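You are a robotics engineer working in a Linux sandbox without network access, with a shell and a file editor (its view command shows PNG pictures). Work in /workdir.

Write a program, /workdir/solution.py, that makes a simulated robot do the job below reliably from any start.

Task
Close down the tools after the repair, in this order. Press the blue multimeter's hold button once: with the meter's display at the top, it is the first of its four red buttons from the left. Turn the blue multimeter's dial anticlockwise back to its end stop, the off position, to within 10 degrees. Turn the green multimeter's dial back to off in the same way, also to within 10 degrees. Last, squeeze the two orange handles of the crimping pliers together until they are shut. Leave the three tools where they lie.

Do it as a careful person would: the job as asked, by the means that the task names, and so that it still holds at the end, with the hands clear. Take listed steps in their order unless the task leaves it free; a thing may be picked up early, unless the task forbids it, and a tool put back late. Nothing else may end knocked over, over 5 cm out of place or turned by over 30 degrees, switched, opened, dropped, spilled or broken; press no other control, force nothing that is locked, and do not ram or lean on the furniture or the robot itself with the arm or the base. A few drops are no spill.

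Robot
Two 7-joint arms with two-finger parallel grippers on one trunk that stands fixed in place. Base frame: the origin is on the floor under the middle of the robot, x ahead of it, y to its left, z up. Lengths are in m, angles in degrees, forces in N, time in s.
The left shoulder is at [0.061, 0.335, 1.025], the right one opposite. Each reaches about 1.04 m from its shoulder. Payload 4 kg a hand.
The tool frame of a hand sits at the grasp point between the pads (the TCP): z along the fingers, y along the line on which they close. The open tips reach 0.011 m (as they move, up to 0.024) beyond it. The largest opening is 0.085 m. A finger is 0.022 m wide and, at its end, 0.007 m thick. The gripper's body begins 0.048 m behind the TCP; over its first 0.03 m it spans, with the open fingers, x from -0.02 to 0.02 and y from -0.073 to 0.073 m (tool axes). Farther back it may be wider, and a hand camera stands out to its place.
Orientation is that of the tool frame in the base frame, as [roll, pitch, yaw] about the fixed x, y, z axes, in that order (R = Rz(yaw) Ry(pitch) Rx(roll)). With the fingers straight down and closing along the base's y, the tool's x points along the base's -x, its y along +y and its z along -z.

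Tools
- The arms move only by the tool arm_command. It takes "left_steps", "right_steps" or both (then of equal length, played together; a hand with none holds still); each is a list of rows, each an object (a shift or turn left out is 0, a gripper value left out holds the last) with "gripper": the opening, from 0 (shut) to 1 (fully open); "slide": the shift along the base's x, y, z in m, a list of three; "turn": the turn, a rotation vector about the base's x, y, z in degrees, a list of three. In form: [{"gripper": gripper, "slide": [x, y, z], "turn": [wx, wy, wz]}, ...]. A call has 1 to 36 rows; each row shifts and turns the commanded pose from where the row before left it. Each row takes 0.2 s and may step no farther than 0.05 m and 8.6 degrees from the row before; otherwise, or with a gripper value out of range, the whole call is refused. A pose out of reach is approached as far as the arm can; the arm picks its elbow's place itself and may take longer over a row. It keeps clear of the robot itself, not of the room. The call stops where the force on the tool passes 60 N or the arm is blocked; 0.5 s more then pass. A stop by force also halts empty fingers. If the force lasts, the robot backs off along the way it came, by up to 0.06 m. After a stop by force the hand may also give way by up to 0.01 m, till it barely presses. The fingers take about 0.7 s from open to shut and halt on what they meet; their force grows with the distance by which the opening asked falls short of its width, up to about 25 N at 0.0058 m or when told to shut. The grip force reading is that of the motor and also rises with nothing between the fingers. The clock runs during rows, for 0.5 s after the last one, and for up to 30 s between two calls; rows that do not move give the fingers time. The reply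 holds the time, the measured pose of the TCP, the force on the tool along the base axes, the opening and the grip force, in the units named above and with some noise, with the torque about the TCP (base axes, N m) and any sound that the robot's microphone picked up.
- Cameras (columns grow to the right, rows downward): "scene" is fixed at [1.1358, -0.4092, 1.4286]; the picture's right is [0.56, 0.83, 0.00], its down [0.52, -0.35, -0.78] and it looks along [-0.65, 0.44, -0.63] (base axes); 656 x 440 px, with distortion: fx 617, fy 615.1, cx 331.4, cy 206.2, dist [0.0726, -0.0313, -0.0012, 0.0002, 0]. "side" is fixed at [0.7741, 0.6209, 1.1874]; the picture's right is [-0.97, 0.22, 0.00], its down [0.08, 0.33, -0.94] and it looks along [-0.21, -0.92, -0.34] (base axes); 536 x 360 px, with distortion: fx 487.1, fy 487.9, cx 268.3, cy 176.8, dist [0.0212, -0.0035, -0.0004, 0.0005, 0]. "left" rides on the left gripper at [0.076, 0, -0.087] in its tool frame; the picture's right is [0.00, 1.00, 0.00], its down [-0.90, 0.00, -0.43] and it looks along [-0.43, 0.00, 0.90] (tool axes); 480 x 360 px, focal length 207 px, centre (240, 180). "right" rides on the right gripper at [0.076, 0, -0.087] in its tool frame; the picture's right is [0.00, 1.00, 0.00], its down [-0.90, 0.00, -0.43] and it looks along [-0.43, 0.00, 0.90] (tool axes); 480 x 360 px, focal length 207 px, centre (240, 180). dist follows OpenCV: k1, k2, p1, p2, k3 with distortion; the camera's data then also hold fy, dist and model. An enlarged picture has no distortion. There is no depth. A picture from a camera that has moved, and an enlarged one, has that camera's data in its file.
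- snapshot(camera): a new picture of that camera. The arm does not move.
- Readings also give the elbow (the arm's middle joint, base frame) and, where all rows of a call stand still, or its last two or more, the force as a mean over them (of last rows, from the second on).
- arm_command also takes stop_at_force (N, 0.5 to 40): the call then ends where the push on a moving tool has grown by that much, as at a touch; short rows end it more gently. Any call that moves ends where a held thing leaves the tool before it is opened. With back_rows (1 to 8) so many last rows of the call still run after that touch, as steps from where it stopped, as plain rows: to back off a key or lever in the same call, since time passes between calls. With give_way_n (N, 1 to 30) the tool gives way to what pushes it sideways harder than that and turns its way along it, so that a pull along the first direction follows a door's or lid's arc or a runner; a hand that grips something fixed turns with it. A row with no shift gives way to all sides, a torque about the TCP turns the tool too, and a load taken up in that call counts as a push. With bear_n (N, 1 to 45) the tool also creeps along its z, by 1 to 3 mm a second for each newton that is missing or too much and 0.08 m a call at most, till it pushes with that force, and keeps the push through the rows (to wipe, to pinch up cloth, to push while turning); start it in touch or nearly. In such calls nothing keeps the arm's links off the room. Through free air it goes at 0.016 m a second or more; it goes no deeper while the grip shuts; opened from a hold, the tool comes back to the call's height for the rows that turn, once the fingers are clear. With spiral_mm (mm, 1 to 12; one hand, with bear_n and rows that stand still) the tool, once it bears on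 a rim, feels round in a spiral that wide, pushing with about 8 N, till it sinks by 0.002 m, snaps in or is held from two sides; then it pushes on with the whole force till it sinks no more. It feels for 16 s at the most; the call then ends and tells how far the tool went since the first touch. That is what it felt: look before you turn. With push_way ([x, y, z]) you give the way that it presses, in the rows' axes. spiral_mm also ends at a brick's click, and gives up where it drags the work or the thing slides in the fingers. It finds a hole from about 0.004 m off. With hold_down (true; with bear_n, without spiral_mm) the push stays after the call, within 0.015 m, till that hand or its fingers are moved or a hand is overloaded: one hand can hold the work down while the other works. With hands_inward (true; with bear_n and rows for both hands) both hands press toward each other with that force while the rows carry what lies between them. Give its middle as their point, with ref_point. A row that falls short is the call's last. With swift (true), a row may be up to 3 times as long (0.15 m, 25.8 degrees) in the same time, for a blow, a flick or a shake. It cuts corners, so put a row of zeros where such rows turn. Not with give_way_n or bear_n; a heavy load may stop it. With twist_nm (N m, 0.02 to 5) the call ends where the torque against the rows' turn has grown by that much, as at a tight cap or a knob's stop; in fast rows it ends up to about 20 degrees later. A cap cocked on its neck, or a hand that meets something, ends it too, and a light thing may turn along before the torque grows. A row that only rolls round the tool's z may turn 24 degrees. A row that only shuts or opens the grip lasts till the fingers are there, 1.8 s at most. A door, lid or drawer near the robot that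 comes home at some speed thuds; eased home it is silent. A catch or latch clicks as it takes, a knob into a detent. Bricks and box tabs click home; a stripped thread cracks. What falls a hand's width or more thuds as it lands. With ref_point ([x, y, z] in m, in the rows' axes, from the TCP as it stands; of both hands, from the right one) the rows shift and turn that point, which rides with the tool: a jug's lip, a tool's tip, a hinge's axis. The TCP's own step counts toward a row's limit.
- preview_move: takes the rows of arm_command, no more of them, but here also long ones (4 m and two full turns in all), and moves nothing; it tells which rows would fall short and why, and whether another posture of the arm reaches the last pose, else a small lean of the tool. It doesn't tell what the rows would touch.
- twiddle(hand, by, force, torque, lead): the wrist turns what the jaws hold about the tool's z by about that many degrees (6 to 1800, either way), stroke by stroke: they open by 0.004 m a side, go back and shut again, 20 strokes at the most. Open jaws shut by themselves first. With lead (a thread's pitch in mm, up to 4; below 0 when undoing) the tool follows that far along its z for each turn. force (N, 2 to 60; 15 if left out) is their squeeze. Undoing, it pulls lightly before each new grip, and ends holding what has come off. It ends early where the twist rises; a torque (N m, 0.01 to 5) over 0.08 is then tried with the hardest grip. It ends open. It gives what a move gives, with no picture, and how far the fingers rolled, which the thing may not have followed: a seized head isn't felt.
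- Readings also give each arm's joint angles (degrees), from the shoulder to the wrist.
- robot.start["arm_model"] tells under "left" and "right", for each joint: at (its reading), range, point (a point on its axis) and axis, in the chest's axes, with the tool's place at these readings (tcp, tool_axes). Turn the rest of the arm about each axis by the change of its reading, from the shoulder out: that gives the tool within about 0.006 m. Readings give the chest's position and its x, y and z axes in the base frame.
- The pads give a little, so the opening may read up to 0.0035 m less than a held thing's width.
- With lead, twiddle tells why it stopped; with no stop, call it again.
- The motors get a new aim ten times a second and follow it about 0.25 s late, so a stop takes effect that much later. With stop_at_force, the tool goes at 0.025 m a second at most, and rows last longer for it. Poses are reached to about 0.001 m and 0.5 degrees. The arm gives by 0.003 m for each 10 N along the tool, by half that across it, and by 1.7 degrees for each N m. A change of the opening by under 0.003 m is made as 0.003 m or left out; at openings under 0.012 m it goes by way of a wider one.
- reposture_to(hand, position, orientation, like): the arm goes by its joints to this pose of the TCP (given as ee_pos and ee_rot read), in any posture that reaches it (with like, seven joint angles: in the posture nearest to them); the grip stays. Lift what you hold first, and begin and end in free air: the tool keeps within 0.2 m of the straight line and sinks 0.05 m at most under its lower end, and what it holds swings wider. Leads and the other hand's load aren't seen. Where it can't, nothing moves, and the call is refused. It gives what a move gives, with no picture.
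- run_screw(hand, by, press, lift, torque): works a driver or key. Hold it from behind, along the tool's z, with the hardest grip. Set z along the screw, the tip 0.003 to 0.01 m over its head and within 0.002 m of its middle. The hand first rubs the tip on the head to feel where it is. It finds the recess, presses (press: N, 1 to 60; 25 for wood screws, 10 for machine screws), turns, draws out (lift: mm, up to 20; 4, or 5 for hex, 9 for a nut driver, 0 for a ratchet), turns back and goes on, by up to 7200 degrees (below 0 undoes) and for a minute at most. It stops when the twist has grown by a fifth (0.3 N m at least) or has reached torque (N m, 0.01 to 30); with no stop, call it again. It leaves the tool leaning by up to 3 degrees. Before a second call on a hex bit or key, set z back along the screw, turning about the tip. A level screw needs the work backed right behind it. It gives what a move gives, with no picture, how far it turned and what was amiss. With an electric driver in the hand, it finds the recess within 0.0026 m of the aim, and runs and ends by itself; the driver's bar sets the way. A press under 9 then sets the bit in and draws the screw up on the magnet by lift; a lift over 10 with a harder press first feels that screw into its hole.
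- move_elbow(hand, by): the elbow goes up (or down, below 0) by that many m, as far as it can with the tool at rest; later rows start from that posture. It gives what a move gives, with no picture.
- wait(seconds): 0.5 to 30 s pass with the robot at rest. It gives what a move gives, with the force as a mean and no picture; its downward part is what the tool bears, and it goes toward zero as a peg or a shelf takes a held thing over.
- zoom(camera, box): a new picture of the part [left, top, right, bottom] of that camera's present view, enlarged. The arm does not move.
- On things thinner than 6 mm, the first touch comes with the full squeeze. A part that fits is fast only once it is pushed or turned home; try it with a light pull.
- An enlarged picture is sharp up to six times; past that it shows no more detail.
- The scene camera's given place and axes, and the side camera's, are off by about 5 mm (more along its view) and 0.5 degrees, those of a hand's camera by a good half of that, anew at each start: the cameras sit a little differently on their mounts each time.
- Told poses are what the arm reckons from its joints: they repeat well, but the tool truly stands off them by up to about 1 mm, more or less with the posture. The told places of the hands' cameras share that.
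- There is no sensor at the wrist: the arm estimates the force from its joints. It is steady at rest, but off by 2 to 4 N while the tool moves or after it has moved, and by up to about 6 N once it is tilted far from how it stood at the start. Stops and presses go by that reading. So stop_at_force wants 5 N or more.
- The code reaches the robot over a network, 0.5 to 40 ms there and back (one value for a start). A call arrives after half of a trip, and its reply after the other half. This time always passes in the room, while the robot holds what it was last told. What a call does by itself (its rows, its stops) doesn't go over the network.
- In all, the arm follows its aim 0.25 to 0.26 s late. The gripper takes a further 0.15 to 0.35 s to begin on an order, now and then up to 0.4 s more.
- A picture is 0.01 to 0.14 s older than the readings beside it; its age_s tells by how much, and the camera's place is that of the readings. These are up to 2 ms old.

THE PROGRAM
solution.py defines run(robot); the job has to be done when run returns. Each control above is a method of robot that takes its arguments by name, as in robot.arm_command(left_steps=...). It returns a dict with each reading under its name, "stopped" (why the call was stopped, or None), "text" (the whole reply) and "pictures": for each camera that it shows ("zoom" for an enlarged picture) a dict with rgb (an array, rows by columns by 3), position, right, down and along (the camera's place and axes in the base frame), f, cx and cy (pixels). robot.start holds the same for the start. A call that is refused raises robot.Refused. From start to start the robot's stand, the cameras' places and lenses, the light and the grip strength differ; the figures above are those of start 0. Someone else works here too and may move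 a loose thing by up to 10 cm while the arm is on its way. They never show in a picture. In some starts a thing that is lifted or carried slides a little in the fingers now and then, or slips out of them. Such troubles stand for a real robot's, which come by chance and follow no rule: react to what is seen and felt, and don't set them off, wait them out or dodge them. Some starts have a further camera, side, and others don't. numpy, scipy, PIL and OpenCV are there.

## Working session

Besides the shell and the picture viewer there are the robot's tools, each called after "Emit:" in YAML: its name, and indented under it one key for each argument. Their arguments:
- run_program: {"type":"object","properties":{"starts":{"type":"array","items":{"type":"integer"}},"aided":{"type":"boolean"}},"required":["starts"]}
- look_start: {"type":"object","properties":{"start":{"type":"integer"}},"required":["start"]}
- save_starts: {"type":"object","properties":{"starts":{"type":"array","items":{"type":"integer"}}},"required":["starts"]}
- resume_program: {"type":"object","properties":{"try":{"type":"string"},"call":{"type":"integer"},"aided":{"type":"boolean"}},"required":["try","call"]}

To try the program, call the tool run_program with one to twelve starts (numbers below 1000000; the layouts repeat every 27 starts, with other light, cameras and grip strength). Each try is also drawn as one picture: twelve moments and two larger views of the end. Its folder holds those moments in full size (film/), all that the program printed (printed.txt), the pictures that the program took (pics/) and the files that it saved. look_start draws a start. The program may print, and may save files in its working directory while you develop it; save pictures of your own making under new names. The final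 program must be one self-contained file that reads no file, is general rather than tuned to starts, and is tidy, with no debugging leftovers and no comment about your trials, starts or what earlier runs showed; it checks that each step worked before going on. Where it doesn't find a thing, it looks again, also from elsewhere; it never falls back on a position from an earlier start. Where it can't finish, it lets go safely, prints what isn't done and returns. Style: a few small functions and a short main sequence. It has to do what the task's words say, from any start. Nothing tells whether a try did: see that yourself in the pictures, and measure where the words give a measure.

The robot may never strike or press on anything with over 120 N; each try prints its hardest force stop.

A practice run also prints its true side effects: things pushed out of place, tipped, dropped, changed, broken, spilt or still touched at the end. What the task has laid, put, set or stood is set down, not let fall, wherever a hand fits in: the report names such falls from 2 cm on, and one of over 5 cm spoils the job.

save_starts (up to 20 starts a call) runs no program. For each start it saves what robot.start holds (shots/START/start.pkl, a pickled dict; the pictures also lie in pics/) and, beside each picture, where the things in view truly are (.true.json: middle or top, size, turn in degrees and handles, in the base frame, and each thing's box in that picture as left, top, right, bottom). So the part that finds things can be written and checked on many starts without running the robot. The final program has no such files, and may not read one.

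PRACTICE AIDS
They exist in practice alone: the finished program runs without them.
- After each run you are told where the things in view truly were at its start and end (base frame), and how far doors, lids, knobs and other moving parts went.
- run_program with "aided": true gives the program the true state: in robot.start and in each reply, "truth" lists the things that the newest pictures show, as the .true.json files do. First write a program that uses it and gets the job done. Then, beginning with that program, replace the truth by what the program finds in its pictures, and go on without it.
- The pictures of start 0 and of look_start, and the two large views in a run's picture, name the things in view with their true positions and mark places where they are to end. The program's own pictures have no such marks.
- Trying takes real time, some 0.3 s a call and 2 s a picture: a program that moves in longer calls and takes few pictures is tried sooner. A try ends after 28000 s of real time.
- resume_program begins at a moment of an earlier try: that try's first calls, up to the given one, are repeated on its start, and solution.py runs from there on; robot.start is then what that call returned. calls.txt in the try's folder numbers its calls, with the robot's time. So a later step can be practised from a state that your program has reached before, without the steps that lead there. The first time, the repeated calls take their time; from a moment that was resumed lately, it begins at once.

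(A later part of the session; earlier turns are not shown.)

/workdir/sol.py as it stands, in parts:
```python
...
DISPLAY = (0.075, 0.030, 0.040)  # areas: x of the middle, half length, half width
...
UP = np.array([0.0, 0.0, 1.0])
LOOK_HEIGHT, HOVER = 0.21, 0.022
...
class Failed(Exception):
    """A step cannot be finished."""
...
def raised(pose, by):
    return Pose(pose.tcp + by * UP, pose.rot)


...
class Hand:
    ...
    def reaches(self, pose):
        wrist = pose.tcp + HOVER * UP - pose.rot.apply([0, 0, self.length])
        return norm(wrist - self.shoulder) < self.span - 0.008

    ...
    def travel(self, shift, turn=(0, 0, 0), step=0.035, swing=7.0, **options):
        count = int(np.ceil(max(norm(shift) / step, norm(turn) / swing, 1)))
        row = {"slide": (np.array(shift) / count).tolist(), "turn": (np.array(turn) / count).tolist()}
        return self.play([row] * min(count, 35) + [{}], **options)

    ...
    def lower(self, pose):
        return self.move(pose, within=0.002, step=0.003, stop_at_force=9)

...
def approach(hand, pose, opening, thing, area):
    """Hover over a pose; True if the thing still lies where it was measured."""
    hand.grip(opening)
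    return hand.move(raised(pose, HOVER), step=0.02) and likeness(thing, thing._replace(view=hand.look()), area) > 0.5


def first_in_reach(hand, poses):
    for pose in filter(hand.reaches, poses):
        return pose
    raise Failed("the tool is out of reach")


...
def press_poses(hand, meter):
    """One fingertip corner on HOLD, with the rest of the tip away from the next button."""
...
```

```bash
cd /workdir && cat sol.py && cat dev/shim.py && cat dev/brief.py
```

```text
"""Close down the bench tools: press HOLD, turn both meters off, shut the pliers.

Every step measures its tool from above with a hand camera, acts, and measures again.
Lengths are in m and angles in degrees. A tool's own frame has x along it (toward a
meter's display or the pliers' jaws), y to its left and z up.
"""
from collections import namedtuple
from functools import partial
from itertools import combinations, permutations, product

import cv2
import numpy as np
from numpy.linalg import norm
from scipy.ndimage import map_coordinates
from scipy.spatial.transform import Rotation

# Gripper and hand camera, in the tool frame.
WIDEST, PAD_HALF_WIDTH, PAD_THICKNESS, PAD_ROUNDING = 0.085, 0.011, 0.007, 0.004
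CAMERA_PLACE, CAMERA_PITCH = np.array([0.076, 0.0, -0.087]), 25.5

# Multimeter, from the dial's middle on its face.
METER_HEIGHT, BUTTON_ROW, BUTTON_PITCH, BUTTON_TOP = 0.038, 0.043, 0.0168, 0.0032
RING_RADIUS, BAR_TOP, HOLSTER_HALF_WIDTH = 0.0225, 0.014, 0.042
Grip = namedtuple("Grip", "width height setback")
BAR_SIDES, BAR_ENDS = Grip(0.008, 0.007, 0.005), Grip(0.039, 0.004, 0.003)
DISPLAY = (0.075, 0.030, 0.040)  # areas: x of the middle, half length, half width
READOUT = (0.074, 0.011, 0.028)

# Pliers, from a point between the handles at half their height.
PLIERS_HALF_HEIGHT, HANDLE_LENGTH, HANDLE_WIDTH, HANDLE_RADIUS = 0.008, 0.096, 0.0248, 0.087
SHUT_SPREAD, RIVET_AT, SQUEEZE_AT = 19.0, 0.075, 0.037
JAWS = (0.085, 0.040, 0.025)

UP = np.array([0.0, 0.0, 1.0])
LOOK_HEIGHT, HOVER = 0.21, 0.022
REST = (0.50, 0.05, 0.03)  # from a shoulder: ahead, outward, up
LOOKOUTS = [(0.61, -0.33, 0.0), (0.61, -0.1, 0.0), (0.74, -0.22, 0.02), (0.52, -0.2, 0.04),
            (0.66, 0.15, 0.02)]
TRIES = 5

Thing = namedtuple("Thing", "place heading angle view")
Pose = namedtuple("Pose", "tcp rot")


class Failed(Exception):
    """A step cannot be finished."""


# ---------------------------------------------------------------- geometry

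def bearing(vector):
    return np.degrees(np.arctan2(vector[1], vector[0]))


def wrap(angle):
    return (angle + 180) % 360 - 180


def on(thing, x, y, z=0.0):
    """Base-frame points for coordinates in a thing's own frame."""
    turn = Rotation.from_euler("z", thing.heading, degrees=True).as_matrix()
    return thing.place + np.stack(np.broadcast_arrays(x, y, z), -1) @ turn.T


def attitude(heading, tilt, lean=0.0):
    """Fingers down with the camera toward heading, tilted that way and leant to the left."""
    return Rotation.from_euler("ZXY", [heading, lean + 180, tilt], degrees=True)


def tip_length(opening):
    """How far the fingertips, which swing on links, stand beyond the TCP."""
    return np.sqrt(0.0572 ** 2 - (opening / 2 - 0.0058) ** 2) - 0.0332


def placing(tool_point, point, rot):
    return Pose(point - rot.apply(tool_point), rot)


def raised(pose, by):
    return Pose(pose.tcp + by * UP, pose.rot)


# ---------------------------------------------------------------- seeing

class View:
    """A hand camera's picture, with the camera's place corrected."""

    def __init__(self, picture, correction):
        self.rgb = np.asarray(picture["rgb"], np.float32)
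        self.axes = np.array([picture[key] for key in ("right", "down", "along")])
        self.eye = picture["position"] + correction @ self.axes
        self.f, self.middle = picture["f"], np.array([picture["cx"], picture["cy"]]) - 0.5

    def pixels(self, points):
        local = (points - self.eye) @ self.axes.T
        return self.middle + self.f * local[..., :2] / local[..., 2:]

    def colours(self, points):
        """Red, green and blue at these points, as logarithms."""
        where = np.moveaxis(self.pixels(points), -1, 0)[::-1]
        return np.log(8 + np.array([map_coordinates(self.rgb[..., k], where, order=1, mode="nearest")
                                    for k in range(3)]))

    def outlines(self, mask):
        """A mask's patches, as they would lie on a level plane 1 m under the camera."""
        contours = cv2.findContours(np.uint8(mask), cv2.RETR_LIST, cv2.CHAIN_APPROX_NONE)[0]
        outer = [c for c in contours if cv2.contourArea(c, oriented=True) < -12]
        for contour in sorted(outer, key=cv2.contourArea)[-40:]:
            rays = np.c_[(contour[:, 0] - self.middle) / self.f, np.ones(len(contour))] @ self.axes
            yield np.float32(rays[:, :2] / -rays[:, 2:])

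    def channels(self):
        return cv2.GaussianBlur(self.rgb, (0, 0), 0.6).transpose(2, 0, 1)


def shape(outline):
    """Middle, long axis, length and width of the rectangle most like an outline."""
    m = cv2.moments(np.float32(outline * 1000))
    values, axes = np.linalg.eigh([[m["mu20"], m["mu11"]], [m["mu11"], m["mu02"]]])
    width, length = np.sqrt(12 * np.abs(values) / m["m00"]) / 1000
    return np.array([m["m10"], m["m01"]]) / m["m00"] / 1000, axes[:, 1], length, width


def button_rows(view):
    """Meter poses suggested by four red patches in an even row; their pitch gives the depth."""
    red, green, blue = view.channels()
    redness = np.minimum(red + blue - 2 * green, 1.5 * (red - blue))
    steps = np.array([1.5, 0.5, -0.5, -1.5])
    for level in (85, 65, 105, 48, 125, 34):
        shapes = [shape(cv2.convexHull(o)) for o in view.outlines(redness > level)]
        middles, lengths = np.array([s[0] for s in shapes]), np.array([s[2] for s in shapes])
        for first, last in permutations(middles, 2):
            pitch = norm(first - last) / 3
            gaps = norm(middles - np.linspace(first, last, 4)[:, None], axis=2)
            row = gaps.argmin(1)
            if gaps.min(1).max() < 0.06 * pitch and np.abs(lengths[row] / pitch - 0.8).max() < 0.2:
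                left = steps @ middles[row] / (steps @ steps)
                middle = view.eye + np.r_[middles[row].mean(0), -1] * BUTTON_PITCH / norm(left)
                buttons = Thing(middle, bearing(left) - 90, None, view)
                yield buttons._replace(place=on(buttons, -BUTTON_ROW, 0, -BUTTON_TOP / 2))


def round_dial(meter, radii, height):
    """Colours on circles round the dial, for each degree clockwise from OFF."""
    angles = np.radians(np.arange(360))[:, None]
    return meter.view.colours(on(meter, radii * np.sin(angles), radii * np.cos(angles), height))


def dial_angle(meter):
    """How far clockwise from OFF the dial's white mark points, or None if it isn't seen."""
    mark = np.percentile(round_dial(meter, np.linspace(0.012, 0.018, 9), BAR_TOP).min(0), 25, axis=1)
    mark -= np.median(mark)
    near = mark.argmax() + np.arange(-12, 13)
    if mark.max() < 0.3:
        return None
    return wrap(np.average(near, weights=np.maximum(mark[near % 360] - mark.max() / 2, 0)) - 90) + 90


def find_meter(colour, view):
    for meter in button_rows(view):
        disc, ring = round_dial(meter, np.array([0.7, 1.0]) * RING_RADIUS, 0.0)[2].T
        sides = on(meter, np.linspace(-0.01, 0.02, 9)[:, None], np.array([-1, 1]) * HOLSTER_HALF_WIDTH)
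        _, green, blue = view.colours(sides)
        holster = "green" if np.median(green - blue) > 0 else "blue"
        angle = dial_angle(meter)
        if holster == colour and np.percentile(ring - disc, 30) > 0.2 and angle is not None:
            return meter._replace(angle=angle)
    return None


def find_pliers(bench_height, view):
    """Two orange handles that run together toward a rivet; the angle is 0 when they are shut."""
    red, green, blue = np.log(8 + view.channels())
    depth = view.eye[2] - bench_height - PLIERS_HALF_HEIGHT
    found = []
    for level in np.arange(0.5, 1.8, 0.05):
        shapes = [shape(o * depth) for o in view.outlines((red - blue > level) & (green - blue > 0.12))]
        handles = [s for s in shapes if abs(s[2] - HANDLE_LENGTH) < 0.008 and abs(s[3] - HANDLE_WIDTH) < 0.006]
        for one, other in combinations(handles, 2):
            half, middle = (one[0] - other[0]) / 2, (one[0] + other[0]) / 2
            heading = bearing(half) - 90
            slants = [wrap(2 * (bearing(s[1]) - heading)) / 2 for s in (one, other)]
            if norm(half) < 0.7 * HANDLE_RADIUS and abs(sum(slants)) < 8:
                pliers = Thing(view.eye + np.r_[middle, -depth], heading + 180 * (slants[0] > slants[1]),
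                               abs(slants[0] - slants[1]) - SHUT_SPREAD, view)
                place = on(pliers, np.sqrt(HANDLE_RADIUS ** 2 - half @ half) - RIVET_AT, 0)
                misfit = norm(np.subtract([one[2:], other[2:]], [HANDLE_LENGTH, HANDLE_WIDTH]))
                found.append((misfit, pliers._replace(place=place)))
    return min(found, key=lambda entry: entry[0])[1] if found else None


def likeness(before, after, area, slack=0.003):
    """Correlation of the fine detail in an area of a thing between two sightings."""
    def detail(thing, margin):
        x, y = (np.arange(-half - margin, half + margin, 0.0005) for half in area[1:])
        grey = np.float32(thing.view.colours(on(thing, area[0] + x[:, None], y)).mean(0))
        return cv2.GaussianBlur(grey, (0, 0), 1.5) - cv2.GaussianBlur(grey, (0, 0), 5)
    return cv2.matchTemplate(detail(after, slack), detail(before, 0), cv2.TM_CCOEFF_NORMED).max()


def pad_edges(opening):
    """Tool-frame points on the open pads' outline, and the directions that lead off the pads."""
    tip, flat = tip_length(opening), PAD_HALF_WIDTH - PAD_ROUNDING
    crest = np.array([0.83, 0.0, 0.56])
    edges = []
    for side, share in product((-1, 1), np.linspace(0.05, 0.95, 8)):
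        y = side * opening / 2
        edges += [([flat * (2 * share - 1), y, tip], [0, -side, 0]),
                  ([-PAD_HALF_WIDTH, y, tip - PAD_ROUNDING - 0.02 * share], [0, -side, 0]),
                  ([flat, y + side * share * PAD_THICKNESS, tip - PAD_ROUNDING] + PAD_ROUNDING * crest, crest)]
    return np.array(edges, float).transpose(1, 0, 2)


def camera_error(view, pose, opening):
    """The camera's shift that lays the pads' outline on their dark edges, and how well it fits."""
    points, outward = (pose.rot.apply(part) for part in pad_edges(opening))
    best = np.zeros(3)
    for step, count, gap in ((0.001, 12, 0.0008), (0.0002, 8, 0.0003)):
        shifts = best + step * np.array(list(product(range(-count, count + 1), repeat=3)))
        seen = pose.tcp + points - (shifts @ view.axes)[:, None]
        contrast = (view.colours(seen + gap * outward) - view.colours(seen - gap * outward)).mean(0)
        fit = np.tanh(1.5 * contrast).mean(1)
        best = shifts[fit.argmax()]
    return best, fit.max()


# ---------------------------------------------------------------- moving

class Hand:
    """One arm with its gripper and camera."""

    def __init__(self, robot, side):
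        self.robot, self.side, self.reply = robot, side, robot.start
        self.correction = np.zeros(3)
        model = robot.start["arm_model"][side]
        shoulder, elbow, wrist = np.array(model["point"])[[1, 3, 5]]
        self.shoulder = shoulder + robot.start["chest position"]
        self.span = norm(elbow - shoulder) + norm(wrist - elbow)
        self.length = norm(model["tcp"] - wrist)
        self.unwinding = -np.sign(model["at"][6]) * np.array(model["axis"][6])

    @property
    def pose(self):
        return Pose(np.array(self.reply[self.side + "_ee_pos"]),
                    Rotation.from_euler("xyz", self.reply[self.side + "_ee_rot"], degrees=True))

    @property
    def opening(self):
        return self.reply[self.side + "_width"]

    def reaches(self, pose):
        wrist = pose.tcp + HOVER * UP - pose.rot.apply([0, 0, self.length])
        return norm(wrist - self.shoulder) < self.span - 0.008

    def play(self, rows, **options):
        """Run rows; False if they were stopped."""
        self.reply = self.robot.arm_command(**{self.side + "_steps": rows}, **options)
        return not self.reply["stopped"]

    def travel(self, shift, turn=(0, 0, 0), step=0.035, swing=7.0, **options):
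        count = int(np.ceil(max(norm(shift) / step, norm(turn) / swing, 1)))
        row = {"slide": (np.array(shift) / count).tolist(), "turn": (np.array(turn) / count).tolist()}
        return self.play([row] * min(count, 35) + [{}], **options)

    def move(self, pose, within=0.0012, **options):
        """Go to a pose and take out what error is left; False if something is in the way."""
        for _ in range(3):
            turn = (pose.rot * self.pose.rot.inv()).as_rotvec(degrees=True)
            if norm(pose.tcp - self.pose.tcp) < within and norm(turn) < 1.5:
                break
            if not self.travel(pose.tcp - self.pose.tcp, turn, **options):
                return False
        return norm(pose.tcp - self.pose.tcp) < within + 0.002

    def lower(self, pose):
        return self.move(pose, within=0.002, step=0.003, stop_at_force=9)

    def grip(self, opening, rise=0.0):
        self.play([{"gripper": float(np.clip(opening / WIDEST, 0, 1)), "slide": [0, 0, float(rise)]}, {}, {}])

    def let_go(self):
        self.grip(self.opening + 0.012)
        self.travel(HOVER * UP, step=0.008)

    def station(self, offset):
        """Look straight down from a place given from the shoulder."""
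        tcp = self.shoulder + np.multiply(offset, [1, np.sign(self.shoulder[1]), 1])
        if self.pose.tcp[2] < tcp[2] - 0.05:
            self.move(Pose(np.r_[self.pose.tcp[:2] - [0.05, 0], tcp[2] - 0.03], attitude(0, 35)), within=0.02)
        return self.move(Pose(tcp, attitude(0, CAMERA_PITCH)), within=0.01)

    def look(self):
        return View(self.robot.snapshot(camera=self.side)["pictures"][self.side], self.correction)

    def zoom(self, pixel, times=2.0):
        size = np.array(self.robot.start["pictures"][self.side]["rgb"].shape[1::-1])
        corner = np.clip(pixel - size / times / 2, 0, size - size / times)
        box = [int(value) for value in (*corner, *(corner + size / times))]
        return View(self.robot.zoom(camera=self.side, box=box)["pictures"]["zoom"], self.correction)

    def get_ready(self):
        """Swing the camera to the far side, where tilting lifts it, and calibrate it on the pads."""
        self.grip(WIDEST)
        self.travel(np.zeros(3), 90 * self.unwinding)
        for offset in [REST] + LOOKOUTS:
            self.station(offset)
            error, fit = camera_error(self.zoom(self.look().pixels(self.pose.tcp)), self.pose, self.opening)
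            if fit > 0.35:
                self.correction = error
                self.station(REST)
                return
        raise Failed(f"the {self.side} camera does not show the fingertips clearly")


def bring_out(hands, hand):
    """Make this the working hand, first in the list, with the other one out of its way."""
    hands.sort(key=lambda other: other is not hand)
    hands[1].station(REST)


def search(hands, find):
    """Look over the bench from one place after another, in the whole view and in enlarged parts."""
    for offset, hand in product(LOOKOUTS, list(hands)):
        bring_out(hands, hand)
        hand.station(offset)
        hand.grip(WIDEST)
        view = hand.look()
        thing = find(view)
        for row, column in product((0.6, 1.1), (1.0, 0.5, 1.5)):
            thing = thing or find(hand.zoom(view.middle * [column, row]))
        if thing:
            return thing
    raise Failed("the tool is nowhere to be seen")


def measure(hands, find, thing=None):
    """Measure a thing from right above with the nearer hand; search for it if it isn't there."""
    for aside in (0.0, 0.0, 0.025, -0.025, 0.05, -0.05):
        thing = thing or search(hands, find)
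        hand = min(hands, key=lambda h: norm(thing.place - h.shoulder) - 0.03 * (h is hands[0]))
        bring_out(hands, hand)
        poses = [placing(CAMERA_PLACE, on(thing, 0, aside, LOOK_HEIGHT), attitude(bearing(thing.place - hand.shoulder), tilt))
                 for tilt in range(15, 56, 5)]
        hand.move(next(filter(hand.reaches, poses), poses[-1]), within=0.005)
        hand.grip(WIDEST)
        wide = hand.look()
        seen = find(hand.zoom(wide.pixels(thing.place), 1.6))
        if seen and norm(seen.place[:2] - thing.place[:2]) < 0.02:
            return seen
        thing = seen or find(wide)
    raise Failed("the tool cannot be measured from above")


def approach(hand, pose, opening, thing, area):
    """Hover over a pose; True if the thing still lies where it was measured."""
    hand.grip(opening)
    return hand.move(raised(pose, HOVER), step=0.02) and likeness(thing, thing._replace(view=hand.look()), area) > 0.5


def first_in_reach(hand, poses):
    for pose in filter(hand.reaches, poses):
        return pose
    raise Failed("the tool is out of reach")


# ---------------------------------------------------------------- the steps

def press_poses(hand, meter):
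    """One fingertip corner on HOLD, with the rest of the tip away from the next button."""
    button = on(meter, BUTTON_ROW, 1.5 * BUTTON_PITCH, BUTTON_TOP)
    outward = bearing(button - hand.shoulder)
    side = 1 if abs(wrap(meter.heading - outward)) < 90 else -1
    corner = [-PAD_HALF_WIDTH, side * PAD_THICKNESS, tip_length(0)]
    return (placing(corner, button, attitude(outward - 20 * side, tilt, 15 * side)) for tilt in range(28, 56, 3))


def push_button(hand, pose):
    """Push steadily, and deeper if there is no click, then lift off; easing up would press twice."""
    free = hand.travel(pose.tcp - 0.007 * UP - hand.pose.tcp, step=0.0015, stop_at_force=25)
    if free and "click" not in hand.reply.get("heard", ""):
        hand.travel(-0.004 * UP, step=0.0015, stop_at_force=15)
    hand.travel(0.04 * UP, step=0.01)


def press_hold(hands, find, meter):
    for _ in range(TRIES):
        hand = hands[0]
        pose = first_in_reach(hand, press_poses(hand, meter))
        ready = approach(hand, pose, 0.0, meter, DISPLAY) and hand.lower(raised(pose, 0.007))
        if ready:
            push_button(hand, pose)
        before, meter = meter, measure(hands, find, meter)
        if ready and likeness(before, meter, READOUT, slack=0.001) < 0.75:
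            return meter
    raise Failed("the display does not answer to the hold button")


def dial_pose(meter, quarter, tilt, turned=0.0):
    """The grip across the bar's sides (even quarters) or its ends (odd quarters)."""
    grip = (BAR_SIDES, BAR_ENDS)[quarter % 2]
    heading = meter.heading + 90 - meter.angle + turned + 90 * quarter
    lowest = on(meter._replace(heading=heading), -grip.setback, 0, grip.height)
    return placing([-PAD_HALF_WIDTH, 0, tip_length(grip.width)], lowest, attitude(heading, tilt))


def plan_stroke(hand, meter):
    """Pose, grip and turn of the next stroke, at the least tilt at which strokes lead to OFF."""
    turns = np.linspace(0, meter.angle, 2 + int(meter.angle / 4))
    for tilt in range(20, 57, 3):
        reach = np.array([[hand.reaches(dial_pose(meter, quarter, tilt, turn)) for turn in turns]
                          for quarter in range(4)])
        if (reach[:, 1:] & reach[:, :-1]).any(0).all():
            runs = reach.cumprod(1).sum(1)
            quarter = runs.argmax()
            return dial_pose(meter, quarter, tilt), (BAR_SIDES, BAR_ENDS)[quarter % 2], turns[runs.max() - 1]
    raise Failed("the dial is out of reach")


def turn_off(hands, find, meter):
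    for _ in range(2 * TRIES):
        if meter.angle < 4:
            return meter
        hand = hands[0]
        pose, grip, turn = plan_stroke(hand, meter)
        if approach(hand, pose, grip.width + 0.012, meter, DISPLAY) and hand.lower(pose):
            hand.grip(grip.width - 0.008)
            if abs(hand.opening - grip.width) < 0.005:
                hand.travel(np.zeros(3), turn * UP, swing=3.5, stop_at_force=20,
                            ref_point=(meter.place - hand.pose.tcp).tolist())
            hand.let_go()
        meter = measure(hands, find, meter)
    raise Failed(f"the dial stays {meter.angle:.0f} degrees from off")


def squeeze_poses(hand, pliers):
    """The open fingers astride the handles and just above the bench, the most upright first."""
    outward = bearing(pliers.place - hand.shoulder)
    heading = pliers.heading + 180 * (abs(wrap(pliers.heading - outward)) > 120)
    ahead, left = np.cos(np.radians(outward - heading)), np.sin(np.radians(outward - heading))
    for slope in range(40):
        rot = attitude(heading, slope * ahead, np.clip(slope * left, -9, 9))
        corners = [[x, y, 0] for x in (-PAD_HALF_WIDTH, PAD_HALF_WIDTH) for y in (-0.05, 0.05)]
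        height = 0.0025 - rot.apply(corners)[:, 2].min() - PLIERS_HALF_HEIGHT
        yield placing([0, 0, tip_length(WIDEST)], on(pliers, SQUEEZE_AT, 0, height), rot)


def squeeze(hand):
    """Shut the fingers till they stall, rising as their tips swing down."""
    for opening in np.arange(WIDEST - 0.005, 0.04, -0.005):
        hand.grip(opening, rise=tip_length(opening) - tip_length(opening + 0.005))
        if hand.opening > opening + 0.007:
            break


def shut_pliers(hands, find, pliers):
    for _ in range(TRIES):
        hand = hands[0]
        pose = first_in_reach(hand, squeeze_poses(hand, pliers))
        ready = approach(hand, pose, WIDEST, pliers, JAWS) and hand.lower(pose)
        if ready:
            squeeze(hand)
            hand.let_go()
        pliers = measure(hands, find, pliers)
        if ready and pliers.angle < 2.5:
            return pliers
    raise Failed(f"the pliers stay {pliers.angle:.0f} degrees open")


def close_down(hands):
    """Do the steps in their order, yielding after each one."""
    for hand in hands:
        hand.get_ready()
    blue, green = partial(find_meter, "blue"), partial(find_meter, "green")
    meter = press_hold(hands, blue, measure(hands, blue))
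    yield
    meter = turn_off(hands, blue, meter)
    yield
    turn_off(hands, green, measure(hands, green))
    yield
    pliers = partial(find_pliers, meter.place[2] - METER_HEIGHT)
    shut_pliers(hands, pliers, measure(hands, pliers))
    yield


def run(robot):
    hands = [Hand(robot, "right"), Hand(robot, "left")]
    to_do = ["press the hold button", "turn the blue meter off", "turn the green meter off", "shut the pliers"]
    try:
        for _ in close_down(hands):
            print("Done:", to_do.pop(0))
    except (Failed, robot.Refused) as reason:
        print(f"Not done: {', '.join(to_do)} ({reason})")
        hands[0].let_go()
    hands[0].station(REST)


# ---- dev shim
import inspect as _i
_LOG=open('log.txt','w')
def _p(*a): print(*a,file=_LOG,flush=True)
def _fmt(v):
    if isinstance(v,Thing): return f"Thing({np.round(v.place,4).tolist()}, h={wrap(v.heading):.1f}, a={v.angle:.1f})"
    if isinstance(v,Pose): return f"Pose({np.round(v.tcp,4).tolist()}, {np.round(wrap(v.rot.as_euler('xyz',degrees=True)-[180,0,0]),1).tolist()})"
    if isinstance(v,Grip): return str(v.width)
    if isinstance(v,tuple): return ' '.join(_fmt(x) for x in v)
    if isinstance(v,(np.ndarray,float,np.floating)): return str(np.round(v,4))
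    return str(v)
def _wrap(n):
    f=globals()[n]
    def g(*a,**k):
        r=f(*a,**k); _p(n,'->',_fmt(r)); return r
    globals()[n]=g
for _n in('camera_error','search','measure','likeness','first_in_reach','plan_stroke','approach'): _wrap(_n)
_play=Hand.play
def _play2(s,rows,**o):
    r=_play(s,rows,**o); R=s.reply
    T={t['name']:t for t in R.get('truth',[])}
    _p('   ',s.side,'/'.join(f.function for f in _i.stack()[1:4][::-1]),len(rows),f"t={R['time_s']}",_fmt(s.pose),'F',R[s.side+'_contact_force'],'w',s.opening,'q46',R[s.side+'_joint angles'][3:],R.get('heard',''),R['stopped'] or '',[v for k,v in R.items() if 'reach' in k] or '',[T[k]['now'] for k in T if 'dial' in k or 'handle' in k] or '')
    return r
Hand.play=_play2
import pickle as _pk
_PAIRS=[]
_lk=likeness
def likeness(b,a,area,*r,**k):
    _PAIRS.append([(t.place,t.heading,t.angle,dict(vars(t.view),rgb=np.uint8(t.view.rgb))) for t in (b,a)]+[area])
    _pk.dump(_PAIRS,open('pairs.pkl','wb'))
    return _lk(b,a,area,*r,**k)
import sys,glob,re
for d in sorted(glob.glob(f'/workdir/runs/{int(sys.argv[1]):03d}_*'),key=lambda s:int(s.split('start')[1])):
    n=int(d.split('start')[1]); dy=[0,.1,.05][n%3]
    out=[]
    for l in open(d+'/log.txt'):
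        if l.startswith('    '):
            if 'stopped' in l or 'blocked' in l or 'reach' in l: out.append('<<'+l.split()[1]+' '+l[l.find('q46'):].split(']',1)[1].strip()[:50]+'>>')
            elif 'push_button' in l: out.append('P:'+str(l.count('click')))
            continue
        k,v=l.strip().split(' -> ')
        x=[float(a) for a in re.findall(r'-?\d+\.?\d*(?:e-?\d+)?',v)]
        if k=='camera_error': out.append('c%.2f'%x[3])
        elif k=='search': out.append('S')
        elif k=='measure': out.append('M(%.1f %.1f %.1f a%.0f)'%(x[0]*1e3,(x[1]-dy)*1e3,x[2]*1e3-800,x[4]))
        elif k=='likeness': out.append('%.2f'%x[0])
        elif k=='approach' and v!='True': out.append('NOT-THERE')
    print(n,' '.join(out))
```

```bash
cd /workdir && cat dev/press4.py && cat dev/presslog4.py && cat dev/head.py && cat dev/show.py
```

```text
def run(robot):
    d=D(robot); d.pics['log']=[]
    try: main(d)
    finally: d.pics={'log':d.pics['log']}; d.save()
def main(d):
    h='right'
    def cmd(rows,**kw):
        d.r=d.robot.arm_command(right_steps=rows,**kw); d.note(d.r); return d.r.get('heard')
    def go(p,R,g=None,step=0.04,**kw):
        aim=d.pose(h)
        dd=np.array(p)-aim[0]; w=(R*aim[1].inv()).as_rotvec(degrees=True)
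        n=int(max(1,np.ceil(np.linalg.norm(dd)/step),np.ceil(np.linalg.norm(w)/8)))
        row={'slide':(dd/n).tolist(),'turn':(w/n).tolist()}
        if g is not None: row['gripper']=g
        return cmd([row]*n+[{}],**kw)
    def crop():
        b=d.T[B]['centre']
        return rect(d.snap('x',h),[b[0]+0.027,b[1]-0.025,0.838],0.05,0.0005,0)
    go(d.pose(h)[0]+[0.05,0,0],frame(90,0))
    go([0.5,-0.3,1.05],frame(0,25.5))
    B='blue multimeter hold button'
    rng=np.random.default_rng(int(d.robot.start['left_ee_pos'][2]*1e4)+SEED)
    log=d.pics['log']

    for i in range(COUNT):
        name=list(V)[i%len(V)]; v=dict(roll=15,st=1.5,deep=7,az=(0,10),tilt=33,pt=(-0.011,0.007),kw={},lat=0,top=8,bear=0); v.update(V[name])
        az=rng.uniform(*v['az']); b=d.T[B]['centre']
        if 'dist' in v: az+=np.degrees(np.arctan2(b[1]+0.335,b[0]-0.061))
        for tilt in (range(25,56) if 'dist' in v else [v['tilt']]):
            R=frame(az,tilt,v['roll']); p=np.array([b[0],b[1]+v.get('dy',0),0.8412])-R.apply([*v['pt'],tipz(0)])
            if np.linalg.norm(p-R.apply([0,0,0.3095])-[0.061,-0.335,1.025])<v.get('dist',9): break
        go(p+[0,0,0.025],R,0)
        if i==0: go(p+[0,0,0.025],R,0)
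        go(p+[0,0,v['top']/1000],R,step=0.01)
        l=dict(name=name,az=az,tilt=tilt,stop=[],b0=b,h=[],now=[],F=[]); off=np.zeros(3)
        for k in range(BLOCK):
            dd=np.array([0,0,-(v['top']+v['deep']+rng.uniform(-1,1))/1000]); n=int(np.ceil(-dd[2]*1000/v['st']))
            down=[{'slide':(dd/n).tolist()} for _ in range(n)]
            if v['lat']:
                for r in down[-4:]: r['slide'][1]=v['lat']/4000
                dd[1]=v['lat']/1000
            if v['bear']: l['h'].append(cmd([{}]*3,bear_n=v['bear'],push_way=[0,0,-1]))
            else: l['h'].append(cmd(down,**v['kw']))
            l['stop'].append(d.r['stopped']); l['now'].append(d.T[B]['now']); l['F'].append(d.r['right_contact_force'][2])
            new=np.r_[rng.uniform(-1.2,1.2,2),rng.uniform(-.7,.7)]/1000
            back=(new-off-dd-[0,0,0.02])/2; off=new
            last=k==BLOCK-1
            l['h'].append(cmd([{'slide':[0,0,0.01]}]*2+[{'slide':back.tolist()}]*2*(not last and not v['bear'])))
            if v['bear'] and not last: go(p+off+[0,0,v['top']/1000],R,step=0.01)
        l['b2']=d.T[B]['centre']; l['end']=crop(); log.append(l)
import sys,collections
sys.path.insert(0,'/workdir/dev')
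from u import *
R=pickle.load(open('/workdir/runs/011_start3/pics.pkl','rb'))
def hp(im):
    g=im.astype(np.float32).mean(2); return cv2.GaussianBlur(g,(0,0),1)-cv2.GaussianBlur(g,(0,0),6)
T=[hp(rect(R[k],[0.87,-0.07,0.838],0.05,0.0005,0))[70:106,40:160] for k in('p0','p1')]
def isH(im):
    g=hp(im)
    sc=[max(cv2.matchTemplate(cv2.resize(g,None,fx=k,fy=k),t,cv2.TM_CCOEFF_NORMED).max() for k in(.94,.97,1,1.03,1.06)) for t in T]
    return sc[0]>sc[1],abs(sc[0]-sc[1])<0.1

C=collections.defaultdict(collections.Counter); Z=collections.defaultdict(list); W=collections.defaultdict(collections.Counter)
for run in sys.argv[1:]:
    P=pickle.load(open(run+'/pics.pkl','rb')); prev=False
    for i,l in enumerate(P['log']):
        if not all(l['h'][::2]): C[l['name']]['skip']+=1; prev=isH(l['end'])[0]; continue
        C[l['name']]['mv']+=round(1000*(l['b2'][0]-l['b0'][0]))
        c=C[l['name']]; c['n']+=len(l['now']); Z[l['name']]+=l['F']
        H,un=isH(l['end']); mv=np.abs(np.subtract(l['b2'],l['b0'])).max()
        multi=sum(str(h).count('click')>1 for h in l['h'][::2])+sum(bool(h) for h in l['h'][1::2])
        c['BAD']+=int((H!=prev)!=len(l['now'])%2); W[l['name']][run]+=int((H!=prev)!=len(l['now'])%2)
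        c['unsure']+=int(un); c['noclick']+=sum(not h for h in l['h'][::2]); c['multi']+=multi; c['kick']+=int(mv>0.0015)
        prev=H
for k,c in C.items(): print(k,{a:b for a,b in c.items() if b},'F',np.median(Z[k]).round(1),list(W[k].values()))
import numpy as np, pickle
from scipy.spatial.transform import Rotation as Rot

def frame(az, tilt, roll=0):
    return Rot.from_euler('z', az, degrees=True)*Rot.from_euler('x', roll, degrees=True)*Rot.from_euler('y', -tilt, degrees=True)*Rot.from_euler('x',180,degrees=True)
def tipz(w): return 0.024-0.0572+np.sqrt(0.0572**2-(w/2-0.0058)**2)
class D:
    def __init__(s,robot):
        s.robot=robot; s.r=robot.start; s.pics={}; s.T={}; s.note(s.r); s.cams={}
    def note(s,r):
        for t in r.get('truth',[]): s.T[t['name']]=t
    def pose(s,h):
        return np.array(s.r[h+'_ee_pos']), Rot.from_euler('xyz',s.r[h+'_ee_rot'],degrees=True)
    def cmd(s,h,rows,tag='',**kw):
        s.r=s.robot.arm_command(**{h+'_steps':rows},**kw); s.note(s.r)
        o='left' if h=='right' else 'right'
        print(tag,' | '.join(l.replace(h+'_','') for l in s.r['text'].split('\n') if not l.startswith((o,'chest',h+'_elbow',h+' joints allow'))),'STOP',s.r['stopped'])
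        return s.r
    def go(s,h,p,R,g=None,step=0.04,**kw):
        p0,R0=s.pose(h)
        d=np.array(p)-p0; w=(R*R0.inv()).as_rotvec(degrees=True)
        n=int(max(1,np.ceil(np.linalg.norm(d)/step),np.ceil(np.linalg.norm(w)/8)))
        row={'slide':(d/n).tolist(),'turn':(w/n).tolist()}
        if g is not None: row['gripper']=g
        return s.cmd(h,[row]*n,f'go {h} {np.round(p,4)}',**kw)
    def snap(s,name,cam):
        r=s.robot.snapshot(camera=cam); s.note(r); c=s.pics[name]=s.cams[cam]=r['pictures'][cam]
        if cam in('left','right'): c['ee']=(s.r[cam+'_ee_pos'],s.r[cam+'_ee_rot'],s.r[cam+'_width'])
        return c
    def zoomat(s,name,cam,p,k):
        if cam not in s.cams: s.snap(cam,cam)
        c=s.cams[cam]
        H,W=c['rgb'].shape[:2]
        d=np.array(p)-c['position']; z=d@c['along']
        u,v=c['cx']+c['f']*(d@c['right'])/z,c['cy']+c['f']*(d@c['down'])/z
        w,h=W/k/2,H/k/2
        u=np.clip(u,w,W-w); v=np.clip(v,h,H-h)
        r=s.robot.zoom(camera=cam,box=[int(u-w),int(v-h),int(u+w),int(v+h)]); s.note(r)
        s.pics[name]=r['pictures']['zoom']
    def save(s): pickle.dump(s.pics,open('pics.pkl','wb'))
import sys; sys.path[:0]=['/workdir/dev']
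from u import *
import glob
d=sys.argv[1]
fs=[sorted(glob.glob(f'{d}/pics/{int(n):03d}_*.png'))[0] for n in sys.argv[2:]]
montage([np.array(Image.open(f).convert('RGB')) for f in fs],3,size=(480,360))
```

```bash
cd /workdir && tail -8 solution.py && python3 - <<'E'
s=open('sol.py').read()
s=s.replace('''    def reaches(self, pose):
        wrist = pose.tcp + HOVER * UP - pose.rot.apply([0, 0, self.length])
        return norm(wrist - self.shoulder) < self.span - 0.008
''','''    def reaches(self, pose, spare=0.008):
        wrist = pose.tcp + HOVER * UP - pose.rot.apply([0, 0, self.length])
        return norm(wrist - self.shoulder) < self.span - spare
''')
s=s.replace('''def first_in_reach(hand, poses):
    for pose in filter(hand.reaches, poses):
        return pose
    raise Failed("the tool is out of reach")
''','''def first_in_reach(hand, poses, spares=(0.008,)):
    for spare, pose in product(spares, poses):
        if hand.reaches(pose, spare):
            return pose
    raise Failed("the tool is out of reach")
''')
s=s.replace('''    free = hand.travel(pose.tcp - 0.007 * UP - hand.pose.tcp, step=0.0015, stop_at_force=25)
    if free and "click" not in hand.reply.get("heard", ""):
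        hand.travel(-0.004 * UP, step=0.0015, stop_at_force=15)
''','''    free = hand.travel(pose.tcp - 0.007 * UP - hand.pose.tcp, step=0.0006, stop_at_force=25)
    if free and "click" not in hand.reply.get("heard", ""):
        hand.travel(-0.004 * UP, step=0.0006, stop_at_force=15)
''')
s=s.replace('''        pose = first_in_reach(hand, press_poses(hand, meter))
        ready = approach(hand, pose, 0.0, meter, DISPLAY) and hand.lower(raised(pose, 0.007))
''','''        pose = first_in_reach(hand, press_poses(hand, meter), spares=(0.068, 0.04, 0.008))  # a bent arm is steadier
        ready = approach(hand, pose, 0.0, meter, DISPLAY) and hand.lower(raised(pose, 0.006))
''')
open('sol.py','w').write(s)
E
cat sol.py dev/shim.py > solution.py
```

```text
            last=k==BLOCK-1
            l['h'].append(cmd([{'slide':[0,0,0.01]}]*2+[{'slide':back.tolist()}]*2*(not last and not v['bear'])))
            if v['bear'] and not last: go(p+off+[0,0,v['top']/1000],R,step=0.01)
        l['b2']=d.T[B]['centre']; l['end']=crop(); log.append(l)
COUNT=6*50; SEED=3; BLOCK=6
K=dict(az=(-22,-12),top=4,kw=dict(stop_at_force=25))
V={'66':dict(K,dist=.66),'66slow':dict(K,dist=.66,st=.6),'62':dict(K,dist=.62),'62slow':dict(K,dist=.62,st=.6),
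'edge':dict(K,dist=.66,st=1,roll=0,pt=(-0.011,0),dy=0.0015,az=(-10,0)),'r7':dict(K,dist=.66,st=1,roll=8,az=(-14,-4))}
```

Emit:
run_program:
  starts: [14,15,16]

```text
start 14: the simulator could not run this start; take another

start 15: the simulator could not run this start; take another

start 16: the simulator could not run this start; take another
```

```bash
cd /workdir && python3 -c "import ast;ast.parse(open('solution.py').read());print('ok')"; ls runs | tail -5; df -h /workdir /tmp | cat; du -sh runs
```

```text
ok
023_start7
023_start9
024_start14
024_start15
024_start16
Filesystem      Size  Used Avail Use% Mounted on
/dev/vda        252G  5.7G   76G   7% /
/dev/vda        252G  5.7G   76G   7% /
4.3G	runs
```

Emit:
run_program:
  starts: [17,18,19]

```text
start 17: the program ran to its end; ended at 193 s after 136 calls; force stops 0; side effects: none; picture: runs/025_start17/film.png
truly, at the start (base frame, m): blue multimeter hold button middle [0.843, 0.005, 0.84], slid to -0.0 (shut 0.0, open 0.002); blue multimeter dial middle [0.8, -0.02, 0.843], turned to 90.0 degrees (shut 0.0, open 180.0); green multimeter dial middle [0.82, 0.16, 0.843], turned to 135.0 degrees (shut 0.0, open 180.0); crimping pliers handle middle [0.726, -0.188, 0.808], turned to 24.0 degrees (shut 0.0, open 28.0); black bench probe middle [0.715, 0.089, 0.83], turned -138.0 degrees; red lead plug middle [0.751, 0.138, 0.842], turned -90.0 degrees; black lead plug middle [0.751, 0.16, 0.842], turned -90.0 degrees; red bench probe middle [0.775, 0.101, 0.806], turned 175.0 degrees
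truly, at the end (base frame, m): blue multimeter hold button middle [0.842, 0.006, 0.84], slid to -0.0 (shut 0.0, open 0.002); blue multimeter dial middle [0.8, -0.021, 0.843], turned to 0.3 degrees (shut 0.0, open 180.0); green multimeter dial middle [0.819, 0.159, 0.843], turned to 0.3 degrees (shut 0.0, open 180.0); crimping pliers handle middle [0.726, -0.188, 0.808], turned to 24.0 degrees (shut 0.0, open 28.0); black lead plug middle [0.75, 0.158, 0.842], turned -89.0 degrees; red lead plug middle [0.75, 0.136, 0.842], turned -89.0 degrees; black bench lead middle [0.806, 0.204, 0.831]; crimping pliers middle [0.783, -0.202, 0.808], turned -90.0 degrees; black bench probe middle [0.716, 0.087, 0.829], turned -139.0 degrees; blue ring lug middle [0.891, -0.426, 0.803], turned -85.0 degrees; green multimeter hold button middle [0.862, 0.185, 0.84], slid to -0.0 (shut 0.0, open 0.002); green multimeter light button middle [0.862, 0.168, 0.84], slid to -0.0 (shut 0.0, open 0.002); green multimeter middle [0.836, 0.159, 0.819], turned -89.0 degrees; relay middle [0.91, -0.3, 0.82], turned -40.0 degrees; green multimeter max button middle [0.862, 0.152, 0.84], slid to -0.0 (shut 0.0, open 0.002); red bench probe middle [0.775, 0.101, 0.806], turned 176.0 degrees
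truly, parts that move: blue multimeter hold button slides from 0 (shut) to 2 (open) mm: -0 at the start, -0 to 1.5 on the way, -0 at the end; blue multimeter dial turns from 0 (shut) to 180 (open) degrees: 90 at the start, 0.3 to 90 on the way, 0.3 at the end; green multimeter dial turns from 0 (shut) to 180 (open) degrees: 135 at the start, 0.3 to 135 on the way, 0.3 at the end; crimping pliers handle turns from 0 (shut) to 28 (open) degrees: 24 at the start, 24 to 24 on the way, 24 at the end; green multimeter hold button slides from 0 (shut) to 2 (open) mm: -0 at the start, -0 to -0 on the way, -0 at the end; green multimeter light button slides from 0 (shut) to 2 (open) mm: -0 at the start, -0 to -0 on the way, -0 at the end; green multimeter max button slides from 0 (shut) to 2 (open) mm: -0 at the start, -0 to -0 on the way, -0 at the end; blue multimeter light button slides from 0 (shut) to 2 (open) mm: -0 at the start, -0 to -0 on the way, -0 at the end
Done: press the hold button
Done: turn the blue meter off
Done: turn the green meter off
Not done: shut the pliers (the pliers stay 24 degrees open)

start 18: the program ran to its end; ended at 192 s after 135 calls; force stops 0; side effects: none; picture: runs/025_start18/film.png
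truly, at the start (base frame, m): blue multimeter hold button middle [0.843, -0.045, 0.84], slid to -0.0 (shut 0.0, open 0.002); blue multimeter dial middle [0.8, -0.07, 0.843], turned to 90.0 degrees (shut 0.0, open 180.0); green multimeter dial middle [0.82, 0.11, 0.843], turned to 135.0 degrees (shut 0.0, open 180.0); crimping pliers handle middle [0.726, -0.238, 0.808], turned to 24.0 degrees (shut 0.0, open 28.0); black bench probe middle [0.715, 0.039, 0.83], turned -138.0 degrees; black lead plug middle [0.751, 0.11, 0.842], turned -90.0 degrees; red lead plug middle [0.751, 0.088, 0.842], turned -90.0 degrees; red bench probe middle [0.775, 0.051, 0.806], turned 175.0 degrees; black bench lead middle [0.806, 0.155, 0.831]
truly, at the end (base frame, m): blue multimeter hold button middle [0.843, -0.044, 0.84], slid to -0.0 (shut 0.0, open 0.002); blue multimeter dial middle [0.8, -0.07, 0.843], turned to 0.3 degrees (shut 0.0, open 180.0); green multimeter dial middle [0.818, 0.108, 0.843], turned to 1.0 degrees (shut 0.0, open 180.0); crimping pliers handle middle [0.726, -0.238, 0.808], turned to 24.0 degrees (shut 0.0, open 28.0); crimping pliers middle [0.783, -0.252, 0.808], turned -90.0 degrees; black lead plug middle [0.748, 0.106, 0.842], turned -88.0 degrees; black bench lead middle [0.805, 0.152, 0.831]; red lead plug middle [0.749, 0.084, 0.842], turned -88.0 degrees; relay middle [0.91, -0.35, 0.82], turned -40.0 degrees; blue ring lug middle [0.891, -0.476, 0.803], turned -85.0 degrees; black bench probe middle [0.716, 0.036, 0.829], turned -140.0 degrees; green multimeter hold button middle [0.86, 0.134, 0.84], slid to -0.0 (shut 0.0, open 0.002)
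truly, parts that move: blue multimeter hold button slides from 0 (shut) to 2 (open) mm: -0 at the start, -0 to 1.5 on the way, -0 at the end; blue multimeter dial turns from 0 (shut) to 180 (open) degrees: 90 at the start, 0.3 to 90 on the way, 0.3 at the end; green multimeter dial turns from 0 (shut) to 180 (open) degrees: 135 at the start, 1 to 135.2 on the way, 1 at the end; crimping pliers handle turns from 0 (shut) to 28 (open) degrees: 24 at the start, 24 to 24 on the way, 24 at the end; green multimeter hold button slides from 0 (shut) to 2 (open) mm: -0 at the start, -0 to -0 on the way, -0 at the end; blue multimeter light button slides from 0 (shut) to 2 (open) mm: -0 at the start, -0 to -0 on the way, -0 at the end; blue multimeter max button slides from 0 (shut) to 2 (open) mm: -0 at the start, -0 to -0 on the way, -0 at the end; blue multimeter rel button slides from 0 (shut) to 2 (open) mm: -0 at the start, -0 to -0 on the way, -0 at the end
Done: press the hold button
Done: turn the blue meter off
Done: turn the green meter off
Not done: shut the pliers (the pliers stay 24 degrees open)

start 19: the program ran to its end; ended at 192 s after 132 calls; force stops 0; side effects: none; picture: runs/025_start19/film.png
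truly, at the start (base frame, m): blue multimeter hold button middle [0.843, 0.055, 0.84], slid to -0.0 (shut 0.0, open 0.002); blue multimeter dial middle [0.8, 0.03, 0.843], turned to 90.0 degrees (shut 0.0, open 180.0); green multimeter dial middle [0.82, 0.21, 0.843], turned to 135.0 degrees (shut 0.0, open 180.0); crimping pliers handle middle [0.726, -0.138, 0.808], turned to 24.0 degrees (shut 0.0, open 28.0); crimping pliers middle [0.783, -0.152, 0.808], turned -90.0 degrees; black bench probe middle [0.715, 0.139, 0.83], turned -138.0 degrees; black lead plug middle [0.751, 0.21, 0.842], turned -90.0 degrees; red lead plug middle [0.751, 0.188, 0.842], turned -90.0 degrees; blue multimeter rel button middle [0.843, 0.005, 0.84], slid to -0.0 (shut 0.0, open 0.002); blue multimeter middle [0.817, 0.03, 0.819], turned -90.0 degrees; blue multimeter max button middle [0.843, 0.021, 0.84], slid to -0.0 (shut 0.0, open 0.002)
truly, at the end (base frame, m): blue multimeter hold button middle [0.842, 0.056, 0.84], slid to -0.0 (shut 0.0, open 0.002); blue multimeter dial middle [0.8, 0.03, 0.843], turned to 0.8 degrees (shut 0.0, open 180.0); green multimeter dial middle [0.821, 0.209, 0.843], turned to 0.6 degrees (shut 0.0, open 180.0); crimping pliers handle middle [0.726, -0.138, 0.808], turned to 24.0 degrees (shut 0.0, open 28.0); black lead plug middle [0.752, 0.199, 0.842], turned -82.0 degrees; red lead plug middle [0.755, 0.178, 0.842], turned -82.0 degrees; black bench lead middle [0.805, 0.25, 0.831]; black bench probe middle [0.72, 0.133, 0.827], turned -141.0 degrees; green multimeter hold button middle [0.86, 0.239, 0.84], slid to -0.0 (shut 0.0, open 0.002); green multimeter light button middle [0.862, 0.223, 0.84], slid to -0.0 (shut 0.0, open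 0.002); green multimeter middle [0.837, 0.211, 0.819], turned -82.0 degrees; red bench probe middle [0.775, 0.149, 0.806], turned 177.0 degrees; green multimeter max button middle [0.864, 0.206, 0.84], slid to -0.0 (shut 0.0, open 0.002); blue ring lug middle [0.891, -0.376, 0.803], turned -85.0 degrees; green multimeter rel button middle [0.867, 0.189, 0.84], slid to -0.0 (shut 0.0, open 0.002); crimping pliers middle [0.783, -0.152, 0.808], turned -90.0 degrees
truly, parts that move: blue multimeter hold button slides from 0 (shut) to 2 (open) mm: -0 at the start, -0 to 1.5 on the way, -0 at the end; blue multimeter dial turns from 0 (shut) to 180 (open) degrees: 90 at the start, 0.8 to 90 on the way, 0.8 at the end; green multimeter dial turns from 0 (shut) to 180 (open) degrees: 135 at the start, 0.6 to 135.4 on the way, 0.6 at the end; crimping pliers handle turns from 0 (shut) to 28 (open) degrees: 24 at the start, 24 to 24 on the way, 24 at the end; blue multimeter rel button slides from 0 (shut) to 2 (open) mm: -0 at the start, -0 to -0 on the way, -0 at the end; blue multimeter max button slides from 0 (shut) to 2 (open) mm: -0 at the start, -0 to -0 on the way, -0 at the end; right bench drawer slides from 0 (shut) to 320 (open) mm: 0 at the start, 0 to 0 on the way, 0 at the end; green multimeter hold button slides from 0 (shut) to 2 (open) mm: -0 at the start, -0 to -0 on the way, -0 at the end
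Done: press the hold button
Done: turn the blue meter off
Done: turn the green meter off
Not done: shut the pliers (the pliers stay 24 degrees open)
```

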